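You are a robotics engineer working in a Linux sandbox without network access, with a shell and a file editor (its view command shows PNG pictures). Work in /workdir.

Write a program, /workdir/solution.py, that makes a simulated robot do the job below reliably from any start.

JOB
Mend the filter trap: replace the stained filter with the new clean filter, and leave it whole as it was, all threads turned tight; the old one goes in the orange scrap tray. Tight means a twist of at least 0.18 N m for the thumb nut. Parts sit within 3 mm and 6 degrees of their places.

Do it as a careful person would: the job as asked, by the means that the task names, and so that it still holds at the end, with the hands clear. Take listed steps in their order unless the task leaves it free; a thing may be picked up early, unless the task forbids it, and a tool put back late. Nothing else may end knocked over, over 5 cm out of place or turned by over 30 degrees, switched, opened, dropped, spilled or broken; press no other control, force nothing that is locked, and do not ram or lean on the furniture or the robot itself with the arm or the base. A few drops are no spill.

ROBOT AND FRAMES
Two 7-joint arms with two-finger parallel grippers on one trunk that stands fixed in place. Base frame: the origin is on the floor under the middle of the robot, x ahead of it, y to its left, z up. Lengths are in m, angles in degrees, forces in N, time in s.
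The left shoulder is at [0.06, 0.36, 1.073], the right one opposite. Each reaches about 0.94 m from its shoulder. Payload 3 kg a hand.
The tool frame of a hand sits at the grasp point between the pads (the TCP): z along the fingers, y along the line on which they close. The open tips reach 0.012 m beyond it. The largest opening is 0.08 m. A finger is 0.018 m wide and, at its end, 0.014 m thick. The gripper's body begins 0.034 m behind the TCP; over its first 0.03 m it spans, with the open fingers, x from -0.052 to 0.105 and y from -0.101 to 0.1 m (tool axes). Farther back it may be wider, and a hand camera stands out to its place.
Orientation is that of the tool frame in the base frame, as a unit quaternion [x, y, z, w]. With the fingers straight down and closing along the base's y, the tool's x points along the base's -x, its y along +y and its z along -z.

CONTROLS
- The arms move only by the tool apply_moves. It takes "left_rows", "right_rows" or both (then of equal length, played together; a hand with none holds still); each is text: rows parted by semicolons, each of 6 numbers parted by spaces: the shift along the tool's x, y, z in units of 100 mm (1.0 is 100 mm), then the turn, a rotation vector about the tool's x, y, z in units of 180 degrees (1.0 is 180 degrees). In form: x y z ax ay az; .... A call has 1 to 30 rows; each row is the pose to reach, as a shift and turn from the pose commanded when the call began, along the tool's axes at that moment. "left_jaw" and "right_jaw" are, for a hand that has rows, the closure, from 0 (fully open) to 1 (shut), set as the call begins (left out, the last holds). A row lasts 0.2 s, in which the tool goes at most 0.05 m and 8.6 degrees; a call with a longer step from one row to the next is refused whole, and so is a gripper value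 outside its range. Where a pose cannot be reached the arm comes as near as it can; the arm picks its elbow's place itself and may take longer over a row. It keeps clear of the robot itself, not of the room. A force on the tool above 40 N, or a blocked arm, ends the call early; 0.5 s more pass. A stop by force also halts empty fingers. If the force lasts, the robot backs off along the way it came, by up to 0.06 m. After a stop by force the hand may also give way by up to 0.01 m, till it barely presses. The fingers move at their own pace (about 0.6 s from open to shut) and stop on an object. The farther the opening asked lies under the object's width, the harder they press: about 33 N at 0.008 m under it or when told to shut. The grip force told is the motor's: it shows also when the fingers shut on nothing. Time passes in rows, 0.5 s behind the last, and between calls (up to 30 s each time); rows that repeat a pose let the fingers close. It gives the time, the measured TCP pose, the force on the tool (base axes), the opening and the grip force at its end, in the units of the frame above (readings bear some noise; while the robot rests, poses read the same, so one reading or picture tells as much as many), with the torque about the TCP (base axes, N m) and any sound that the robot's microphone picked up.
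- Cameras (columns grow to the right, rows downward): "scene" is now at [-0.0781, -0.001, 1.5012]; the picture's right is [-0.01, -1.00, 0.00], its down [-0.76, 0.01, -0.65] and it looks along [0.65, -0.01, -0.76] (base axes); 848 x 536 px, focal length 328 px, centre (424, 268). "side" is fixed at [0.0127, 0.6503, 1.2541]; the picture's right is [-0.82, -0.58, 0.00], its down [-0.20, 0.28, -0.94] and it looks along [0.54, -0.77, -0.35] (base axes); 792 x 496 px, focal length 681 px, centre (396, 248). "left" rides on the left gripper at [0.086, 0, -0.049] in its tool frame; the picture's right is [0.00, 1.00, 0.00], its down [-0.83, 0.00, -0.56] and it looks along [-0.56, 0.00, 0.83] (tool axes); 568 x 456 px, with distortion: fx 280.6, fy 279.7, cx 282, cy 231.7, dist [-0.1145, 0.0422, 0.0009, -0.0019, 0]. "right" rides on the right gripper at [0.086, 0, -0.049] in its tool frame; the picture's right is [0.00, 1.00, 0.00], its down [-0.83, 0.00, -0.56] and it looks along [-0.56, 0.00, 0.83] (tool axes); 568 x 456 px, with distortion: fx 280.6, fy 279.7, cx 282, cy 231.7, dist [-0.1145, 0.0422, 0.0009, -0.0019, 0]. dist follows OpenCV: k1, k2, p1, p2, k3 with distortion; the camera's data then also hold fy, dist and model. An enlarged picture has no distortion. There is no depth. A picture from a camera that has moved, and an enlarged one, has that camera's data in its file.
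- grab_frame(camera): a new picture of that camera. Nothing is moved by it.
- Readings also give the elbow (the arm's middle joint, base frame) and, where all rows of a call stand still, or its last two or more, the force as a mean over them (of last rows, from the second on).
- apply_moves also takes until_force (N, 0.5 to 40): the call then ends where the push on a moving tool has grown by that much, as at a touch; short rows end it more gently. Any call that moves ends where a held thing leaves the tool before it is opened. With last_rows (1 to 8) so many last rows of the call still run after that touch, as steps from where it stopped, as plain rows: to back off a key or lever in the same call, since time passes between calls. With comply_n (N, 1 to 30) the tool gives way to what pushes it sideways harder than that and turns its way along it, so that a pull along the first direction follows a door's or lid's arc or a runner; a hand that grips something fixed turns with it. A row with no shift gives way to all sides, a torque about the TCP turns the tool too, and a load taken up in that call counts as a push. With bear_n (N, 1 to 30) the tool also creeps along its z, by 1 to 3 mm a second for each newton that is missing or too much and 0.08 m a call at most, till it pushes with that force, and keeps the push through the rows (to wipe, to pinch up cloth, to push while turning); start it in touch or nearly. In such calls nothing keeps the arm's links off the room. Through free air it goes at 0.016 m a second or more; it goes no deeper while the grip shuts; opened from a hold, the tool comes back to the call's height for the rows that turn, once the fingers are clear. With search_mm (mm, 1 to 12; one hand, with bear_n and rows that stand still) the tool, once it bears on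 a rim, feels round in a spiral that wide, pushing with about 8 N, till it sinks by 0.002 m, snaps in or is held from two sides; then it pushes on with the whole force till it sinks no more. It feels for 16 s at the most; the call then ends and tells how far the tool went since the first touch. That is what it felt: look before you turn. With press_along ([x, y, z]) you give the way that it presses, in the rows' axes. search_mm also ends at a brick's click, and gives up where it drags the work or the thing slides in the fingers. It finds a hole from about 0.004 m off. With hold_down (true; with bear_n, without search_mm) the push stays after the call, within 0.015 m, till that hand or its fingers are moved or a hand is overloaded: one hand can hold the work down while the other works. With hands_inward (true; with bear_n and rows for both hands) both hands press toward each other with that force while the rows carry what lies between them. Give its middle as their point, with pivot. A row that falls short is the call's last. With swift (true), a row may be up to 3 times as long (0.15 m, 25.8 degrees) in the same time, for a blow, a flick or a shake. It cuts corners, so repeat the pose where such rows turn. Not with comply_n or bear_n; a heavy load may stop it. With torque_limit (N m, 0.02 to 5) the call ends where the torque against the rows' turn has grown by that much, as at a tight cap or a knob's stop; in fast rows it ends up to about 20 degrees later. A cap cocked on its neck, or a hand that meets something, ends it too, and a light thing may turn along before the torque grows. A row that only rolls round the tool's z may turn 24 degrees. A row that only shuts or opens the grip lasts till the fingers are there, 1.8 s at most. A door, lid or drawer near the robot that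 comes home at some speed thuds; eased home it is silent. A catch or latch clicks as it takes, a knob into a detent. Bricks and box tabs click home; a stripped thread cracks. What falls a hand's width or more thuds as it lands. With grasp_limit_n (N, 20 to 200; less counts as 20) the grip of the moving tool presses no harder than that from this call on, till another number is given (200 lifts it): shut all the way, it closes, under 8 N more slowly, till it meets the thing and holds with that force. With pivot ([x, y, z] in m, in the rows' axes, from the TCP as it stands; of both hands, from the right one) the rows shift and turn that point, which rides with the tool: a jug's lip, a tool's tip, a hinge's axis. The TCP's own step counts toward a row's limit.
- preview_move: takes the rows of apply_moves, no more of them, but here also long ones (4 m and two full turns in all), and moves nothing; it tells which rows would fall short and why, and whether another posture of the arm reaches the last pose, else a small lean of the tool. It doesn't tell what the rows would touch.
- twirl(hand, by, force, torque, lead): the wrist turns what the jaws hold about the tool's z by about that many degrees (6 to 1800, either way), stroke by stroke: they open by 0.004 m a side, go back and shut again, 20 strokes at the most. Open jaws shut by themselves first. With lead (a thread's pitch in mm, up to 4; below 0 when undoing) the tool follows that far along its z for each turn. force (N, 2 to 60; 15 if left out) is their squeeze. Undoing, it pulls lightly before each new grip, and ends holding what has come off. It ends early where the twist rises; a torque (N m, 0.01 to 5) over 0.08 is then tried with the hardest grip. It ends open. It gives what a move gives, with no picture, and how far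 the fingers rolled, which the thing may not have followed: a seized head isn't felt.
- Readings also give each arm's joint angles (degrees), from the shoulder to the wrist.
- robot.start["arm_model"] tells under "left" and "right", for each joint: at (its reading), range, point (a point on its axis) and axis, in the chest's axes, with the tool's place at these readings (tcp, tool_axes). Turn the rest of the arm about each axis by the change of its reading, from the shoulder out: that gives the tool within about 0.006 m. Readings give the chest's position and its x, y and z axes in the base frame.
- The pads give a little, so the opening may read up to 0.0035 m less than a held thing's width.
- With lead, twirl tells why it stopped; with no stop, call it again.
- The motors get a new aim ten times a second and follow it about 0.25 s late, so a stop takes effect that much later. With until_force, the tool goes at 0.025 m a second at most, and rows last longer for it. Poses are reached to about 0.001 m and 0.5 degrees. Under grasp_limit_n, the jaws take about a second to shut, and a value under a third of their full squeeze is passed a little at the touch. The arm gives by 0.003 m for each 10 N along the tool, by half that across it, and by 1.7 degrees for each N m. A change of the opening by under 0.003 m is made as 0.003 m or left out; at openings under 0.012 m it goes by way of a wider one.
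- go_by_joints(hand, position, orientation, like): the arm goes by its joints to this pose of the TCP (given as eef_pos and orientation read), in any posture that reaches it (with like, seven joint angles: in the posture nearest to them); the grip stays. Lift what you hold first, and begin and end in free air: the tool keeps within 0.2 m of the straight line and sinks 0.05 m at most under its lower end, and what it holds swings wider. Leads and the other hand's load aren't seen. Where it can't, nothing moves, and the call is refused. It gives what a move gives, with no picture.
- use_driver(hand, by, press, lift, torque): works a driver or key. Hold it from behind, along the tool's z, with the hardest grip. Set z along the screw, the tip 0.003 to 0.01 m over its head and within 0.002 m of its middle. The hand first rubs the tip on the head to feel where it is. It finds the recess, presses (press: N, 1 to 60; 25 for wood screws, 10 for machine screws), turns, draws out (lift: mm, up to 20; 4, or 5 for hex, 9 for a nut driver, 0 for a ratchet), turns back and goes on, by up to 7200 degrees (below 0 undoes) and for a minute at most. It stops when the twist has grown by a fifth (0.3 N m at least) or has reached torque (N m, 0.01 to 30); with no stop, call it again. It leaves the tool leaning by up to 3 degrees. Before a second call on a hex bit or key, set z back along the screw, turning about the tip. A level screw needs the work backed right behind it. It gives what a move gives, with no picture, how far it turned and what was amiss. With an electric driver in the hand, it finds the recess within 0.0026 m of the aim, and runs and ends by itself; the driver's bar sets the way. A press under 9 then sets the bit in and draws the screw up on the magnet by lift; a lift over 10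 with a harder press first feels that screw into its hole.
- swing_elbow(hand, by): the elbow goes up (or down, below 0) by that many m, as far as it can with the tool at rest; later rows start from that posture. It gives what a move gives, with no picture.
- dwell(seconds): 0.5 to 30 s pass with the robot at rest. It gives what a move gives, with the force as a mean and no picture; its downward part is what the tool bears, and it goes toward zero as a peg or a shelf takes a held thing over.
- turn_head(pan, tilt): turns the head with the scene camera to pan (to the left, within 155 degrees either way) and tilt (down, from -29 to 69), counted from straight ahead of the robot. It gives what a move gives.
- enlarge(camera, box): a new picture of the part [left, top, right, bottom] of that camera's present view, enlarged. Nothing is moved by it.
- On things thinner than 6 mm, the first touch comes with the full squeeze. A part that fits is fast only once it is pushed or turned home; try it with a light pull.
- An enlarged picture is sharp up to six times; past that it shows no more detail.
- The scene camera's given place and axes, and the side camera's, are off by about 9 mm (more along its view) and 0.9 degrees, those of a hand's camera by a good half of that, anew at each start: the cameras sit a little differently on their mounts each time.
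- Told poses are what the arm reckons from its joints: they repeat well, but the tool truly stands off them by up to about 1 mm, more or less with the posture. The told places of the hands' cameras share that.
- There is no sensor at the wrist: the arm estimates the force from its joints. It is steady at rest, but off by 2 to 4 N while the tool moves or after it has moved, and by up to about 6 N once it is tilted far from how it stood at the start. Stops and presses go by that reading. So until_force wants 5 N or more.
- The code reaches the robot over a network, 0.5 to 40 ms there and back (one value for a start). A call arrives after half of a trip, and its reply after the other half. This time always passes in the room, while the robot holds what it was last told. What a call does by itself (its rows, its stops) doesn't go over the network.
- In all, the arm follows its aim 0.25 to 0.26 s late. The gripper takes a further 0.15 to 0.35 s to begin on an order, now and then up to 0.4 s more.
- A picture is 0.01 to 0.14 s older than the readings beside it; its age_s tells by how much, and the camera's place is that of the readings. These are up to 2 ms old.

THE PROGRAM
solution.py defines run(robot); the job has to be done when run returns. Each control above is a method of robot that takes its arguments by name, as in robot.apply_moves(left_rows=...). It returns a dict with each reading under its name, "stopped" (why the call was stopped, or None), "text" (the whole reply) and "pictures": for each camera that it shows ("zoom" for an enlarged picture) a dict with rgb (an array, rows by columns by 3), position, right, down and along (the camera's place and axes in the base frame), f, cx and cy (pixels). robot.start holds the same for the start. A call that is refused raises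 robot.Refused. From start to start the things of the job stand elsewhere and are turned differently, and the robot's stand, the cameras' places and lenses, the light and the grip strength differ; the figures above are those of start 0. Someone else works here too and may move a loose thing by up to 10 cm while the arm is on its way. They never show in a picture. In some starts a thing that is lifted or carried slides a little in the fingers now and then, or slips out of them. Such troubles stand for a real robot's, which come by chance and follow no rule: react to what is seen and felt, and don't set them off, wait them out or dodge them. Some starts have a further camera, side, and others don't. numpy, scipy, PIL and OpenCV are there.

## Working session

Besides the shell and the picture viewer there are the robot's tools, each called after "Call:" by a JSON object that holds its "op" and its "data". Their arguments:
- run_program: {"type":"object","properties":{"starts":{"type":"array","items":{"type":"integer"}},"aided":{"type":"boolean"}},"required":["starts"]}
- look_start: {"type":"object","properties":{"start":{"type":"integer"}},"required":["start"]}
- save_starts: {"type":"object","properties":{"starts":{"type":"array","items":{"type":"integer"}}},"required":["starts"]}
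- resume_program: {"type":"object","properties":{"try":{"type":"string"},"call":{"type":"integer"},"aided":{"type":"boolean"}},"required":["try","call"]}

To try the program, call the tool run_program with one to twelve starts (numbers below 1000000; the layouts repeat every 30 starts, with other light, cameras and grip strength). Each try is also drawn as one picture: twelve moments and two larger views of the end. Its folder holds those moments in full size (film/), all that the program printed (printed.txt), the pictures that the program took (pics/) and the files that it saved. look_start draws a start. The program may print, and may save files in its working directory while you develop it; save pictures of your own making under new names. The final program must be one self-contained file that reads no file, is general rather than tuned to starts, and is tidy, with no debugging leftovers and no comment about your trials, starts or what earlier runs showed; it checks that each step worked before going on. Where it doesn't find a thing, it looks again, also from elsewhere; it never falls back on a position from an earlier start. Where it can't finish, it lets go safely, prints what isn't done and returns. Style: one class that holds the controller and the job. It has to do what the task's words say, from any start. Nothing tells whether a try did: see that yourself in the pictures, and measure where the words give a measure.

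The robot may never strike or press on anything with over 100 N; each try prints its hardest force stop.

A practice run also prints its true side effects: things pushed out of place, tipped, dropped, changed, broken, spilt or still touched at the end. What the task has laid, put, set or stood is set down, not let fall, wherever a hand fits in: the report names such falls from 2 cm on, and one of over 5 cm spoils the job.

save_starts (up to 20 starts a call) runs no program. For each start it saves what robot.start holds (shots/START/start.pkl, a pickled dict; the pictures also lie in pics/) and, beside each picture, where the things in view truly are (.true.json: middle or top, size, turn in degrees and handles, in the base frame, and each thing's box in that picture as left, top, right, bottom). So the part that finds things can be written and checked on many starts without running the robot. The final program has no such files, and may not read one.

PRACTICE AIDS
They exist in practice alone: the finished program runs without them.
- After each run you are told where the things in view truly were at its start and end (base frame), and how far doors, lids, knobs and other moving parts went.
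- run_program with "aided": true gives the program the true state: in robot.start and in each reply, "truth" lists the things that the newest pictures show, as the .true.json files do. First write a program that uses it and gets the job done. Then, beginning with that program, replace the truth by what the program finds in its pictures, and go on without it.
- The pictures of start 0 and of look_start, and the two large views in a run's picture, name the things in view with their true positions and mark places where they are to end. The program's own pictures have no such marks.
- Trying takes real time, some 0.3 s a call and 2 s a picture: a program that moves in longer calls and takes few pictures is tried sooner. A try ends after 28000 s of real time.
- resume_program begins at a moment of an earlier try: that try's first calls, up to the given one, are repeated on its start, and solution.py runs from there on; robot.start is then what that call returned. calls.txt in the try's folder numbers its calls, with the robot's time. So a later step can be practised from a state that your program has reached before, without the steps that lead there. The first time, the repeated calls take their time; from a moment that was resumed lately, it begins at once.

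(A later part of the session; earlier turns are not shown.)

Call:
{"op": "run_program", "data": {"starts": [31,32,33,35,36,38,39,40,51,53,56,58], "aided": true}}

```text
start 31: the program ran to its end; ended at 453 s after 275 calls; force stops 0; side effects: none; picture: runs/014_start31/film.png
truly, at the start (base frame, m): clean filter middle [0.728, -0.1, 0.769], turned 69.0 degrees; red collar middle [0.72, 0.05, 0.803], turned -90.0 degrees; trap lid middle [0.72, 0.05, 0.825], turned -90.0 degrees; thumb nut middle [0.72, 0.1, 0.826], turned -90.0 degrees; thumb nut middle [0.72, 0.0, 0.826], turned -90.0 degrees; orange scrap tray top [0.61, -0.084, 0.764], turned 160.0 degrees; scrap tray middle [0.61, -0.084, 0.774], turned 160.0 degrees; bench scale tare button middle [0.824, 0.265, 0.779], slid to -0.0 (shut 0.0, open 0.002); bench scale middle [0.91, 0.32, 0.769], turned -90.0 degrees; batch card middle [0.86, 0.12, 0.761], turned -86.0 degrees
truly, at the end (base frame, m): clean filter middle [0.72, 0.049, 0.799], turned 62.0 degrees; red collar middle [0.741, 0.083, 0.793], turned -5.0 degrees; trap lid middle [0.589, 0.209, 0.775], turned -90.0 degrees; thumb nut middle [0.62, 0.029, 0.768], turned -157.0 degrees; thumb nut middle [0.62, 0.099, 0.768], turned 83.0 degrees; stained filter middle [0.609, -0.085, 0.773], turned -29.0 degrees; orange scrap tray top [0.61, -0.084, 0.764], turned 160.0 degrees
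truly, parts that move: bench scale tare button slides from 0 (shut) to 2 (open) mm: -0 at the start, -0 to -0 on the way, -0 at the end; cleaning spray trigger turns from 0 (shut) to 20 (open) degrees: -0 at the start, -0 to -0 on the way, -0 at the end
Trouble: the collar has left the fingers.
Stopped: the collar is nowhere to be seen.
Not done: put in the collar; put in the lid; tighten the first nut; tighten the second nut.
sim 453 s, real 502 s, calls 275

start 32: the program ran to its end; ended at 186 s after 126 calls; force stops 0; side effects: none; picture: runs/014_start32/film.png
truly, at the start (base frame, m): clean filter middle [0.788, 0.063, 0.769], turned -132.0 degrees; red collar middle [0.67, 0.2, 0.803], turned -90.0 degrees; trap lid middle [0.67, 0.2, 0.825], turned -90.0 degrees; thumb nut middle [0.67, 0.25, 0.826], turned -90.0 degrees; thumb nut middle [0.67, 0.15, 0.826], turned -90.0 degrees; orange scrap tray top [0.656, 0.002, 0.764], turned 108.0 degrees; scrap tray middle [0.656, 0.002, 0.774], turned 108.0 degrees
truly, at the end (base frame, m): clean filter middle [0.788, 0.063, 0.769], turned -132.0 degrees; red collar middle [0.67, 0.2, 0.803], turned -90.0 degrees; trap lid middle [0.67, 0.2, 0.825], turned -90.0 degrees; thumb nut middle [0.67, 0.25, 0.826], turned -90.0 degrees; thumb nut middle [0.62, 0.191, 0.77], turned -98.0 degrees; orange scrap tray top [0.656, 0.002, 0.764], turned 108.0 degrees
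truly, parts that move: bench scale tare button slides from 0 (shut) to 2 (open) mm: -0 at the start, -0 to -0 on the way, -0 at the end
Trouble: the first nut has left the fingers.
Stopped: the first nut could not be picked up.
Not done: take off the first nut; take off the second nut; take off the lid; take off the collar; scrap the stained filter; put in the clean filter; put in the collar; put in the lid; tighten the first nut; tighten the second nut.
sim 186 s, real 186 s, calls 126

start 33: the program ran to its end; ended at 755 s after 434 calls; force stops 0; side effects: none; picture: runs/014_start33/film.png
truly, at the start (base frame, m): clean filter middle [0.594, -0.137, 0.769], turned 111.0 degrees; red collar middle [0.72, 0.05, 0.803], turned -90.0 degrees; trap lid middle [0.72, 0.05, 0.825], turned -90.0 degrees; thumb nut middle [0.72, 0.1, 0.826], turned -90.0 degrees; thumb nut middle [0.72, 0.0, 0.826], turned -90.0 degrees; orange scrap tray top [0.754, -0.125, 0.764], turned -132.0 degrees; scrap tray middle [0.754, -0.125, 0.774], turned -132.0 degrees; bench scale tare button middle [0.824, 0.265, 0.779], slid to -0.0 (shut 0.0, open 0.002)
truly, at the end (base frame, m): clean filter middle [0.72, 0.05, 0.799], turned 111.0 degrees; red collar middle [0.72, 0.05, 0.803], turned -83.0 degrees; trap lid middle [0.721, 0.05, 0.825], turned -90.0 degrees; thumb nut middle [0.72, 0.1, 0.826], turned -124.0 degrees; thumb nut middle [0.72, 0.0, 0.826], turned -116.0 degrees; stained filter middle [0.746, -0.12, 0.773], turned -45.0 degrees; orange scrap tray top [0.754, -0.125, 0.764], turned -132.0 degrees
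truly, parts that move: bench scale tare button slides from 0 (shut) to 2 (open) mm: -0 at the start, -0 to -0 on the way, -0 at the end; cleaning spray trigger turns from 0 (shut) to 20 (open) degrees: -0 at the start, -0 to -0 on the way, -0 at the end
The trap is mended.
sim 754 s, real 866 s, calls 434

start 35: the program ran to its end; ended at 730 s after 411 calls; force stops 0; side effects: none; picture: runs/014_start35/film.png
truly, at the start (base frame, m): clean filter middle [0.603, 0.074, 0.769], turned 12.0 degrees; red collar middle [0.72, 0.05, 0.803], turned -90.0 degrees; trap lid middle [0.72, 0.05, 0.825], turned -90.0 degrees; thumb nut middle [0.72, 0.1, 0.826], turned -90.0 degrees; thumb nut middle [0.72, 0.0, 0.826], turned -90.0 degrees; orange scrap tray top [0.757, -0.138, 0.764], turned 138.0 degrees; scrap tray middle [0.757, -0.138, 0.774], turned 138.0 degrees; bench scale tare button middle [0.824, 0.265, 0.779], slid to -0.0 (shut 0.0, open 0.002); sponge middle [0.98, -0.14, 0.776]
truly, at the end (base frame, m): clean filter middle [0.72, 0.05, 0.799], turned 3.0 degrees; red collar middle [0.72, 0.049, 0.803], turned -101.0 degrees; trap lid middle [0.721, 0.05, 0.825], turned -90.0 degrees; thumb nut middle [0.72, 0.1, 0.826], turned -132.0 degrees; thumb nut middle [0.72, 0.0, 0.826], turned -127.0 degrees; stained filter middle [0.758, -0.138, 0.773], turned -120.0 degrees; orange scrap tray top [0.757, -0.138, 0.764], turned 138.0 degrees
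truly, parts that move: bench scale tare button slides from 0 (shut) to 2 (open) mm: -0 at the start, -0 to -0 on the way, -0 at the end; cleaning spray trigger turns from 0 (shut) to 20 (open) degrees: -0 at the start, -0 to -0 on the way, -0 at the end
The trap is mended.
sim 730 s, real 773 s, calls 411

start 36: the program ran to its end; ended at 464 s after 291 calls; force stops 0; side effects: trap collar on the floor; picture: runs/014_start36/film.png
truly, at the start (base frame, m): clean filter middle [0.686, -0.043, 0.769], turned 107.0 degrees; red collar middle [0.57, 0.1, 0.803], turned -90.0 degrees; trap lid middle [0.57, 0.1, 0.825], turned -90.0 degrees; thumb nut middle [0.57, 0.15, 0.826], turned -90.0 degrees; thumb nut middle [0.57, 0.05, 0.826], turned -90.0 degrees; orange scrap tray top [0.527, -0.053, 0.764], turned 81.0 degrees; scrap tray middle [0.527, -0.053, 0.774], turned 81.0 degrees; sponge middle [0.83, -0.09, 0.776]; bench scale tare button middle [0.674, 0.315, 0.779], slid to -0.0 (shut 0.0, open 0.002); cleaning spray trigger middle [0.99, -0.129, 0.94], turned to -0.0 degrees (shut 0.0, open 20.0); batch card middle [0.71, 0.17, 0.761], turned -86.0 degrees; ink pad middle [0.835, 0.05, 0.768], turned -90.0 degrees; cleaning spray middle [0.98, -0.1, 0.872], turned 110.0 degrees; bench scale middle [0.76, 0.37, 0.769], turned -90.0 degrees; rubber stamp middle [0.83, 0.17, 0.799], turned -90.0 degrees
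truly, at the end (base frame, m): clean filter middle [0.571, 0.1, 0.799], turned 117.0 degrees; red collar middle [-1.035, -0.014, 0.027], turned 11.0 degrees; trap lid middle [0.441, 0.239, 0.775], turned -90.0 degrees; thumb nut middle [0.43, 0.06, 0.768], turned 173.0 degrees; thumb nut middle [0.46, 0.13, 0.768], turned 83.0 degrees; stained filter middle [0.527, -0.053, 0.773], turned -26.0 degrees; orange scrap tray top [0.527, -0.053, 0.764], turned 81.0 degrees
truly, parts that move: bench scale tare button slides from 0 (shut) to 2 (open) mm: -0 at the start, -0 to -0 on the way, -0 at the end; cleaning spray trigger turns from 0 (shut) to 20 (open) degrees: -0 at the start, -0 to -0 on the way, -0 at the end
Trouble: the collar has left the fingers.
Stopped: the collar is nowhere to be seen.
Not done: put in the collar; put in the lid; tighten the first nut; tighten the second nut.
sim 464 s, real 535 s, calls 291

start 38: the program ran to its end; ended at 937 s after 482 calls; force stops 1, the hardest at 40 N; side effects: none; picture: runs/014_start38/film.png
truly, at the start (base frame, m): clean filter middle [0.506, -0.099, 0.769], turned 62.0 degrees; red collar middle [0.62, 0.15, 0.803], turned -90.0 degrees; trap lid middle [0.62, 0.15, 0.825], turned -90.0 degrees; thumb nut middle [0.62, 0.2, 0.826], turned -90.0 degrees; thumb nut middle [0.62, 0.1, 0.826], turned -90.0 degrees; orange scrap tray top [0.606, -0.04, 0.764], turned -83.0 degrees; bench scale tare button middle [0.724, 0.365, 0.779], slid to -0.0 (shut 0.0, open 0.002); scrap tray middle [0.606, -0.04, 0.774], turned -83.0 degrees; batch card middle [0.76, 0.22, 0.761], turned -86.0 degrees; bench scale middle [0.81, 0.42, 0.769], turned -90.0 degrees; sponge middle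 [0.88, -0.04, 0.776]; rubber stamp middle [0.88, 0.22, 0.799], turned -90.0 degrees
truly, at the end (base frame, m): clean filter middle [0.62, 0.15, 0.799], turned 63.0 degrees; red collar middle [0.62, 0.15, 0.803], turned -88.0 degrees; trap lid middle [0.621, 0.15, 0.825], turned -90.0 degrees; thumb nut middle [0.62, 0.2, 0.826], turned -124.0 degrees; thumb nut middle [0.62, 0.1, 0.826], turned 135.0 degrees; stained filter middle [0.607, -0.04, 0.773], turned -75.0 degrees; orange scrap tray top [0.607, -0.04, 0.764], turned -83.0 degrees
truly, parts that move: bench scale tare button slides from 0 (shut) to 2 (open) mm: -0 at the start, -0 to -0 on the way, -0 at the end; cleaning spray trigger turns from 0 (shut) to 20 (open) degrees: -0 at the start, -0 to -0 on the way, -0 at the end
The trap is mended.
sim 937 s, real 1061 s, calls 482

start 39: the program ran to its end; ended at 721 s after 411 calls; force stops 1, the hardest at 40 N; side effects: none; picture: runs/014_start39/film.png
truly, at the start (base frame, m): clean filter middle [0.57, 0.14, 0.769], turned -169.0 degrees; red collar middle [0.67, 0.1, 0.803], turned -90.0 degrees; trap lid middle [0.67, 0.1, 0.825], turned -90.0 degrees; thumb nut middle [0.67, 0.15, 0.826], turned -90.0 degrees; thumb nut middle [0.67, 0.05, 0.826], turned -90.0 degrees; orange scrap tray top [0.656, -0.068, 0.764], turned 132.0 degrees; scrap tray middle [0.656, -0.068, 0.774], turned 132.0 degrees; bench scale tare button middle [0.774, 0.315, 0.779], slid to -0.0 (shut 0.0, open 0.002); batch card middle [0.81, 0.17, 0.761], turned -86.0 degrees; bench scale middle [0.86, 0.37, 0.769], turned -90.0 degrees
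truly, at the end (base frame, m): clean filter middle [0.671, 0.1, 0.799], turned 171.0 degrees; red collar middle [0.67, 0.1, 0.803], turned -79.0 degrees; trap lid middle [0.671, 0.1, 0.825], turned -90.0 degrees; thumb nut middle [0.67, 0.15, 0.826], turned -118.0 degrees; thumb nut middle [0.67, 0.05, 0.826], turned 144.0 degrees; stained filter middle [0.656, -0.067, 0.773], turned -60.0 degrees; orange scrap tray top [0.656, -0.068, 0.764], turned 132.0 degrees
truly, parts that move: bench scale tare button slides from 0 (shut) to 2 (open) mm: -0 at the start, -0 to -0 on the way, -0 at the end; cleaning spray trigger turns from 0 (shut) to 20 (open) degrees: -0 at the start, -0 to -0 on the way, -0 at the end
The trap is mended.
sim 721 s, real 784 s, calls 411

start 40: the program ran to its end; ended at 703 s after 410 calls; force stops 0; side effects: none; picture: runs/014_start40/film.png
truly, at the start (base frame, m): clean filter middle [0.479, 0.016, 0.769], turned 32.0 degrees; red collar middle [0.57, 0.05, 0.803], turned -90.0 degrees; trap lid middle [0.57, 0.05, 0.825], turned -90.0 degrees; thumb nut middle [0.57, 0.1, 0.826], turned -90.0 degrees; thumb nut middle [0.57, 0.0, 0.826], turned -90.0 degrees; orange scrap tray top [0.511, -0.158, 0.764], turned -178.0 degrees; scrap tray middle [0.511, -0.158, 0.774], turned -178.0 degrees; bench scale tare button middle [0.674, 0.265, 0.779], slid to -0.0 (shut 0.0, open 0.002); sponge middle [0.83, -0.14, 0.776]; bench scale middle [0.76, 0.32, 0.769], turned -90.0 degrees; cleaning spray trigger middle [0.99, -0.179, 0.94], turned to -0.0 degrees (shut 0.0, open 20.0); vaporiser core middle [0.708, 0.513, 0.772], turned -86.0 degrees; batch card middle [0.71, 0.12, 0.761], turned -86.0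 degrees; ink pad middle [0.835, 0.0, 0.768], turned -90.0 degrees
truly, at the end (base frame, m): clean filter middle [0.57, 0.05, 0.799], turned 32.0 degrees; red collar middle [0.57, 0.051, 0.803], turned -103.0 degrees; trap lid middle [0.57, 0.049, 0.825], turned -90.0 degrees; thumb nut middle [0.57, 0.1, 0.826], turned 141.0 degrees; thumb nut middle [0.57, 0.0, 0.826], turned 128.0 degrees; stained filter middle [0.511, -0.158, 0.773], turned -75.0 degrees; orange scrap tray top [0.511, -0.158, 0.764], turned -178.0 degrees
truly, parts that move: bench scale tare button slides from 0 (shut) to 2 (open) mm: -0 at the start, -0 to -0 on the way, -0 at the end; cleaning spray trigger turns from 0 (shut) to 20 (open) degrees: -0 at the start, -0 to -0 on the way, -0 at the end
The trap is mended.
sim 703 s, real 767 s, calls 410

start 51: the program ran to its end; ended at 722 s after 410 calls; force stops 1, the hardest at 40 N; side effects: none; picture: runs/014_start51/film.png
truly, at the start (base frame, m): clean filter middle [0.415, -0.021, 0.769], turned 42.0 degrees; red collar middle [0.57, 0.2, 0.803], turned -90.0 degrees; trap lid middle [0.57, 0.2, 0.825], turned -90.0 degrees; thumb nut middle [0.57, 0.25, 0.826], turned -90.0 degrees; thumb nut middle [0.57, 0.15, 0.826], turned -90.0 degrees; orange scrap tray top [0.591, 0.004, 0.764], turned -25.0 degrees; scrap tray middle [0.591, 0.004, 0.774], turned -25.0 degrees; sponge middle [0.83, 0.01, 0.776]; bench scale tare button middle [0.674, 0.415, 0.779], slid to -0.0 (shut 0.0, open 0.002); batch card middle [0.71, 0.27, 0.761], turned -86.0 degrees; cleaning spray trigger middle [0.99, -0.029, 0.94], turned to -0.0 degrees (shut 0.0, open 20.0); ink pad middle [0.835, 0.15, 0.768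], turned -90.0 degrees; bench scale middle [0.76, 0.47, 0.769], turned -90.0 degrees; cleaning spray middle [0.98, 0.0, 0.872], turned 110.0 degrees
truly, at the end (base frame, m): clean filter middle [0.57, 0.2, 0.799], turned -18.0 degrees; red collar middle [0.57, 0.2, 0.803], turned -91.0 degrees; trap lid middle [0.57, 0.2, 0.825], turned -90.0 degrees; thumb nut middle [0.57, 0.25, 0.826], turned -107.0 degrees; thumb nut middle [0.57, 0.15, 0.826], turned -125.0 degrees; stained filter middle [0.593, 0.005, 0.773], turned -135.0 degrees; orange scrap tray top [0.591, 0.004, 0.764], turned -25.0 degrees; bench scale tare button middle [0.674, 0.415, 0.779], slid to -0.0 (shut 0.0, open 0.002)
truly, parts that move: bench scale tare button slides from 0 (shut) to 2 (open) mm: -0 at the start, -0 to -0 on the way, -0 at the end; cleaning spray trigger turns from 0 (shut) to 20 (open) degrees: -0 at the start, -0 to -0 on the way, -0 at the end
The trap is mended.
sim 722 s, real 777 s, calls 410

start 53: the program ran to its end; ended at 754 s after 448 calls; force stops 0; side effects: none; picture: runs/014_start53/film.png
truly, at the start (base frame, m): clean filter middle [0.65, -0.153, 0.769], turned -143.0 degrees; red collar middle [0.77, 0.05, 0.803], turned -90.0 degrees; trap lid middle [0.77, 0.05, 0.825], turned -90.0 degrees; thumb nut middle [0.77, 0.1, 0.826], turned -90.0 degrees; thumb nut middle [0.77, 0.0, 0.826], turned -90.0 degrees; orange scrap tray top [0.811, -0.152, 0.764], turned 178.0 degrees; scrap tray middle [0.811, -0.152, 0.774], turned 178.0 degrees
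truly, at the end (base frame, m): clean filter middle [0.77, 0.05, 0.799], turned -143.0 degrees; red collar middle [0.771, 0.05, 0.803], turned -101.0 degrees; trap lid middle [0.77, 0.05, 0.825], turned -90.0 degrees; thumb nut middle [0.77, 0.1, 0.826], turned -116.0 degrees; thumb nut middle [0.77, 0.0, 0.826], turned 171.0 degrees; stained filter middle [0.811, -0.153, 0.773], turned -29.0 degrees; orange scrap tray top [0.811, -0.152, 0.764], turned 178.0 degrees
truly, parts that move: bench scale tare button slides from 0 (shut) to 2 (open) mm: -0 at the start, -0 to -0 on the way, -0 at the end; cleaning spray trigger turns from 0 (shut) to 20 (open) degrees: -0 at the start, -0 to -0 on the way, -0 at the end
Trouble: the first nut cannot be held at its place.
The trap is mended.
sim 754 s, real 798 s, calls 448

start 56: the program ran to its end; ended at 720 s after 411 calls; force stops 0; side effects: none; picture: runs/014_start56/film.png
truly, at the start (base frame, m): clean filter middle [0.557, -0.221, 0.769], turned -8.0 degrees; red collar middle [0.67, 0.0, 0.803], turned -90.0 degrees; trap lid middle [0.67, 0.0, 0.825], turned -90.0 degrees; thumb nut middle [0.67, 0.05, 0.826], turned -90.0 degrees; thumb nut middle [0.67, -0.05, 0.826], turned -90.0 degrees; orange scrap tray top [0.681, -0.199, 0.764], turned 180.0 degrees; bench scale tare button middle [0.774, 0.215, 0.779], slid to -0.0 (shut 0.0, open 0.002); scrap tray middle [0.681, -0.199, 0.774], turned 180.0 degrees; bench scale middle [0.86, 0.27, 0.769], turned -90.0 degrees; batch card middle [0.81, 0.07, 0.761], turned -86.0 degrees; vaporiser core middle [0.808, 0.463, 0.772], turned -86.0 degrees; rubber stamp middle [0.93, 0.07, 0.799], turned -90.0 degrees; vaporiser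 core middle [0.825, 0.509, 0.772], turned 78.0 degrees
truly, at the end (base frame, m): clean filter middle [0.67, -0.001, 0.799], turned 12.0 degrees; red collar middle [0.67, -0.001, 0.803], turned -89.0 degrees; trap lid middle [0.671, 0.0, 0.825], turned -90.0 degrees; thumb nut middle [0.67, 0.05, 0.826], turned 139.0 degrees; thumb nut middle [0.67, -0.05, 0.826], turned -117.0 degrees; stained filter middle [0.681, -0.201, 0.773], turned -61.0 degrees; orange scrap tray top [0.681, -0.199, 0.764], turned 180.0 degrees
truly, parts that move: bench scale tare button slides from 0 (shut) to 2 (open) mm: -0 at the start, -0 to -0 on the way, -0 at the end; cleaning spray trigger turns from 0 (shut) to 20 (open) degrees: -0 at the start, -0 to -0 on the way, -0 at the end
The trap is mended.
sim 720 s, real 768 s, calls 411

start 58: the program ran to its end; ended at 539 s after 338 calls; force stops 0; side effects: none; picture: runs/014_start58/film.png
truly, at the start (base frame, m): clean filter middle [0.677, -0.075, 0.769], turned 137.0 degrees; red collar middle [0.77, 0.05, 0.803], turned -90.0 degrees; trap lid middle [0.77, 0.05, 0.825], turned -90.0 degrees; thumb nut middle [0.77, 0.1, 0.826], turned -90.0 degrees; thumb nut middle [0.77, 0.0, 0.826], turned -90.0 degrees; orange scrap tray top [0.848, -0.135, 0.764], turned 45.0 degrees; bench scale tare button middle [0.874, 0.265, 0.779], slid to -0.0 (shut 0.0, open 0.002)
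truly, at the end (base frame, m): clean filter middle [0.77, 0.05, 0.799], turned 148.0 degrees; red collar middle [0.682, 0.363, 0.767], turned -67.0 degrees; trap lid middle [0.641, 0.239, 0.775], turned -90.0 degrees; thumb nut middle [0.671, 0.129, 0.768], turned 172.0 degrees; thumb nut middle [0.661, 0.049, 0.768], turned 151.0 degrees; stained filter middle [0.841, -0.142, 0.773], turned 52.0 degrees; orange scrap tray top [0.848, -0.135, 0.764], turned 45.0 degrees
truly, parts that move: bench scale tare button slides from 0 (shut) to 2 (open) mm: -0 at the start, -0 to -0 on the way, -0 at the end; cleaning spray trigger turns from 0 (shut) to 20 (open) degrees: -0 at the start, -0 to -0 on the way, -0 at the end
Trouble: the first nut has left the fingers.
Trouble: the stained filter has left the fingers.
Stopped: the collar could not be picked up.
Not done: put in the collar; put in the lid; tighten the first nut; tighten the second nut.
sim 539 s, real 554 s, calls 338
```

```bash
cd /workdir && for s in 31 32 36 58; do echo "=== $s"; grep -n -B9 -A6 "^RECOVER" runs/014_start$s/log.txt | cut -c1-210; done
```

```text
=== 31
269-  INSPECT collar at [619.5 350.2 766.4] slant 0.1 yaw 121.2 ERR [ 0.5  0.2 -0.6] tilt 0 yaw -60.0 score 0.99 
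270-   #237 t390.5 move l 2 {'left_jaw': 0.12} [619.4 350.5 818.4] yaw-0 F [0.2, -0.6, -1.6] Tz -0.02 op 0.0696 0.0  
271-   #238 t394.0 feel l 15 {'until_force': 9} [620.2 350.  773. ] yaw-0 F [-0.7, -0.8, -2.3] Tz 0.22 op 0.0696 0.0  
272-   #239 t395.7 shut l 1 {'grasp_limit_n': 20, 'left_jaw': 1.0} [620.3 349.9 773.1] yaw-0 F [-0.7, -0.7, -2.6] Tz 0.19 op 0.0554 17.6  
273-   #240 t398.1 feel l 9 {'until_force': 15} [620.  349.8 797.9] yaw-0 F [0.7, -1.4, -2.5] Tz -0.12 op 0.0554 18.0  
274-  look 48 check_grip collar
275-  GRIP collar [ 0.4  0.8 -0.6] axis [0.2 0. ] at [619.6 350.6 791.5] slant 0.2 yaw 121.2 ERR [ 0.6  0.6 -0.5] tilt 0 yaw -61.0 score 0.90
276-   #242 t399.9 move l 6 {} [619.7 350.6 879. ] yaw-0 F [-1.1, -1.0, -2.2] Tz -0.25 op 0.0553 17.8  
277-   #243 t403.1 move l 11 {} [721.1  49.3 879.1] yaw-41 F [-0.2, 1.5, -1.5] Tz 0.06 op 0.0533 22.4  
278:RECOVER collar call 243
279-   #244 t404.6 open l 1 {'left_jaw': 0.33} [721.1  49.3 879. ] yaw-41 F [0.1, 1.4, -1.2] Tz 0.06 op 0.0533 0.2  
280-   #245 t406.7 recover l 1 {'seconds': 1.5} [721.1  49.3 879. ] yaw-41 F [0.1, 1.4, -1.2] Tz 0.06 op 0.0533 0.0  
281-HUNT collar
282-   #246 t408.0 move l 4 {'left_jaw': 0.0} [694.2  62.7 929.4] yaw-25 F [-0.5, 1.1, -0.8] Tz -0.03 op 0.0799 0.1  
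283-  look 49 hunt 
284-  SCAN collar None
=== 32
79-   #77 t124.5 open l 1 {'left_jaw': 0.54} [669.2 149.7 839.3] yaw71 F [-0.7, 0.3, -1.7] Tz 0.0 op 0.0367 0.0  
80-   #78 t127.5 roll l 12 {} [669.4 149.4 838.8] yaw-199 F [0.8, -0.7, -1.9] Tz -0.07 op 0.0367 0.1  
81-   #79 t131.0 roll l 13 {'grasp_limit_n': 200, 'left_jaw': 1.0} [670.2 150.8 839.3] yaw71 F [1.7, 0.3, -0.5] Tz -0.05 op 0.0237 41.2  
82-   #80 t131.9 comes_up l 2 {} [669.7 150.2 843.8] yaw71 F [0.8, -0.1, -1.5] Tz -0.06 op 0.0237 40.9  
83-   #81 t134.2 feel l 9 {'until_force': 15} [669.7 149.8 869.2] yaw71 F [0.0, 0.6, -2.0] Tz -0.13 op 0.0237 40.7  
84-  look 19 check_grip first nut
85-  GRIP first nut [1.1 0.4 0.3] axis [-0.  0.] at [668.9 148.9 861.9] slant 0.1 yaw 70.7 ERR [-1.1 -0.1 -0.1] tilt 0 yaw -86.0 score 0.99
86-   #83 t135.2 move l 2 {} [669.7 149.8 880. ] yaw71 F [-0.3, -0.1, -1.7] Tz -0.08 op 0.0237 41.0  
87-   #84 t136.9 move l 11 {} [619.  196.  879.9] yaw35 F [0.1, -0.6, 0.5] Tz 0.09 op 0.0 31.5 stopped in row 6 (left hand): the held thing left the tool; the commanded pose is now the measured one 
88:RECOVER first nut call 84
89-   #85 t138.0 open l 1 {'left_jaw': 0.55} [619. 196. 880.] yaw35 F [0.2, -0.9, 0.4] Tz 0.04 op 0.036 0.1  
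90-   #86 t140.0 recover l 1 {'seconds': 1.5} [619.  196.  879.9] yaw35 F [0.1, -0.9, 0.4] Tz 0.06 op 0.036 0.0  
91-HUNT first nut
92-   #87 t142.1 move l 8 {'left_jaw': 0.0} [589.7 204.  929. ] yaw-16 F [1.2, 0.9, -0.2] Tz -0.07 op 0.0798 0.0  
93-  look 20 hunt 
94-  SCAN first nut at [616.9 188.2 764.5] slant 13.6 yaw 6.9 ERR [-3.1 -2.8 -5.5] tilt 42 yaw -98.0 score 0.78
=== 36
286-  look 50 check_grip collar
287-  GRIP collar [ 0.3  0.3 -0.1] axis [ 0.3 -0.3] at [428.7 346.4 791.6] slant 0.3 yaw 1.8 ERR [-0.3  0.4 -0.4] tilt 0 yaw -24.0 score 0.84
288-   #251 t407.3 move l 6 {} [428.9 345.8 879.9] yaw-40 F [2.3, 0.5, -1.4] Tz 0.11 op 0.0555 18.8  
289-   #252 t409.8 move l 10 {} [570.4  99.8 879. ] yaw-42 F [0.5, 0.2, -2.3] Tz 0.27 op 0.0555 19.2  
290-   #253 t411.1 move l 4 {} [570.  100.1 838.7] yaw-42 F [3.1, -0.4, -1.7] Tz 0.23 op 0.0555 19.2  
291-  look 51 check_grip collar
292-  GRIP collar [ 0.1  0.4 -0.2] axis [ 0.4 -0.3] at [570.2 100.5 831.9] slant 0.3 yaw 0.1 ERR [ 0.2  0.5 -0.1] tilt 0 yaw -26.0 score 0.81
293-   #255 t412.4 move l 3 {} [570.   99.7 826.8] yaw-42 F [1.0, 0.1, 0.1] Tz 0.23 op 0.0555 19.2  
294-   #256 t414.5 feel l 8 {'until_force': 6} [570.4 100.3 810.5] yaw-42 F [1.3, -1.2, 0.2] Tz 0.06 op 0.0536 18.5 stopped in row 8 (left hand): the force on the tool changed by as much as was asked; the comma
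295:RECOVER collar call 256
296-   #257 t415.9 open l 1 {'left_jaw': 0.33} [570.3  99.2 810.6] yaw-42 F [1.4, -0.9, -0.5] Tz 0.05 op 0.0536 30.5  
297-   #258 t417.5 move l 5 {} [570.4 100.  879.7] yaw-42 F [1.5, -0.6, -1.7] Tz 0.09 op 0.0532 29.7  
298-   #259 t419.5 recover l 1 {'seconds': 1.5} [570.4  99.9 879.6] yaw-42 F [1.5, -0.6, -1.7] Tz 0.08 op 0.0532 30.4  
299-HUNT collar
300-   #260 t420.8 move l 4 {'left_jaw': 0.0} [544.3 114.1 929.4] yaw-27 F [1.8, -0.5, -1.7] Tz 0.09 op 0.0802 0.0  
301-  look 52 hunt 
=== 58
84-   #82 t135.0 open l 1 {'left_jaw': 0.54} [770.3   0.7 839.3] yaw64 F [-0.3, -0.4, -0.2] Tz -0.12 op 0.0366 0.0  
85-   #83 t137.9 roll l 12 {} [770.3   0.9 839.6] yaw-207 F [-0.4, -0.2, -0.3] Tz -0.15 op 0.0366 0.1  
86-   #84 t141.6 roll l 13 {'grasp_limit_n': 200, 'left_jaw': 1.0} [770.2   0.9 840.2] yaw63 F [-0.8, 0.0, 0.3] Tz -0.03 op 0.0235 44.1  
87-   #85 t142.6 comes_up l 2 {} [769.9   0.5 844.8] yaw63 F [-1.3, -0.7, -1.8] Tz -0.02 op 0.0235 43.9  
88-   #86 t144.9 feel l 9 {'until_force': 15} [770.    0.8 869.7] yaw63 F [-0.3, -0.4, -1.9] Tz -0.07 op 0.0235 44.4  
89-  look 19 check_grip first nut
90-  GRIP first nut [1.2 0.7 0.5] axis [0.8 0.1] at [769.    0.1 862.2] slant 1.2 yaw 63.1 ERR [-1.   0.1  0.2] tilt 1 yaw 176.0 score 0.97
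91-   #88 t145.9 move l 2 {} [769.9   0.5 879.6] yaw63 F [-0.5, 1.2, -1.5] Tz -0.05 op 0.0235 44.0  
92-   #89 t148.2 move l 11 {} [678.2  93.1 880.5] yaw4 F [-0.1, -0.5, -0.2] Tz -0.01 op 0.0 34.1 stopped in row 10 (left hand): the held thing left the tool; the commanded pose is now the measured one 
93:RECOVER first nut call 89
94-   #90 t149.5 open l 1 {'left_jaw': 0.55} [678.2  93.5 880.1] yaw4 F [-0.1, -0.3, 0.3] Tz -0.01 op 0.036 0.0  
95-   #91 t151.6 recover l 1 {'seconds': 1.5} [678.2  93.5 880.2] yaw4 F [-0.3, -0.3, 0.4] Tz -0.02 op 0.036 0.0  
96-HUNT first nut
97-   #92 t153.1 move l 5 {'left_jaw': 0.0} [649.7 105.9 929.1] yaw-23 F [-0.4, -1.6, -0.4] Tz -0.19 op 0.0799 0.1  
98-  look 20 hunt 
99-  SCAN first nut at [693.5  74.2 770.6] slant 1.6 yaw 7.2 ERR [-2.5  1.2  2.6] tilt 0 yaw 126.0 score 0.89
--
266-   #233 t370.9 move l 13 {} [ 389.7  429.6 1112.9] yaw-0 F [-0.6, -0.3, -0.7] Tz -0.08 op 0.0558 0.1  
267-   #234 t375.0 move r 17 {'right_jaw': 0.0} [635.3  -6.9 880.7] yaw20 F [-1.0, -0.8, 0.5] Tz -0.17 op 0.0801 0.2  
268-   #235 t376.5 move r 5 {'right_jaw': 0.0} [636.3  -7.3 835.3] yaw20 F [-1.3, -1.2, 0.8] Tz -0.2 op 0.0801 0.0  
269-  look 48 inspect 
270-  INSPECT stained filter at [629.7 -10.9 769.8] slant 0.1 yaw 89.9 ERR [-0.3  0.1  0.8] tilt 0 yaw -90.0 score 0.98 
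271-   #237 t378.2 move r 2 {'right_jaw': 0.3} [635.5  -8.5 826.3] yaw20 F [-0.7, -2.2, 1.2] Tz -0.09 op 0.0559 0.1  
272-   #238 t381.9 feel r 16 {'until_force': 9} [629.9 -10.5 780.5] yaw20 F [0.3, -1.0, 0.1] Tz 0.08 op 0.0559 0.0  
273-   #239 t383.6 shut r 1 {'grasp_limit_n': 20, 'right_jaw': 1.0} [630.3 -10.3 781.3] yaw20 F [0.2, -0.4, 0.5] Tz -0.06 op 0.0428 17.9  
274-   #240 t386.0 feel r 9 {'until_force': 15} [629.6 -10.1 806.6] yaw20 F [-0.2, -0.4, -0.7] Tz -0.19 op 0.0388 0.0 stopped in row 9 (right hand): the held thing left the tool; the commanded pose is now the m
275:RECOVER stained filter call 240
276-   #241 t387.2 open r 1 {'right_jaw': 0.52} [629.6 -10.1 806.5] yaw20 F [-0.1, -0.3, -0.8] Tz -0.19 op 0.0388 0.0  
277-   #242 t388.7 move r 5 {} [629.6  -9.9 880.5] yaw20 F [-0.1, -1.4, -0.6] Tz -0.11 op 0.0388 0.0  
278-   #243 t390.8 recover r 1 {'seconds': 1.5} [629.5  -9.9 880.4] yaw20 F [-0.1, -1.5, -0.7] Tz -0.1 op 0.0388 0.1  
279-HUNT stained filter
280-   #244 t391.9 move r 3 {'right_jaw': 0.0} [602.8 -26.6 930.9] yaw31 F [-2.0, -1.5, -1.3] Tz -0.28 op 0.0801 0.0  
281-  look 49 hunt 
```

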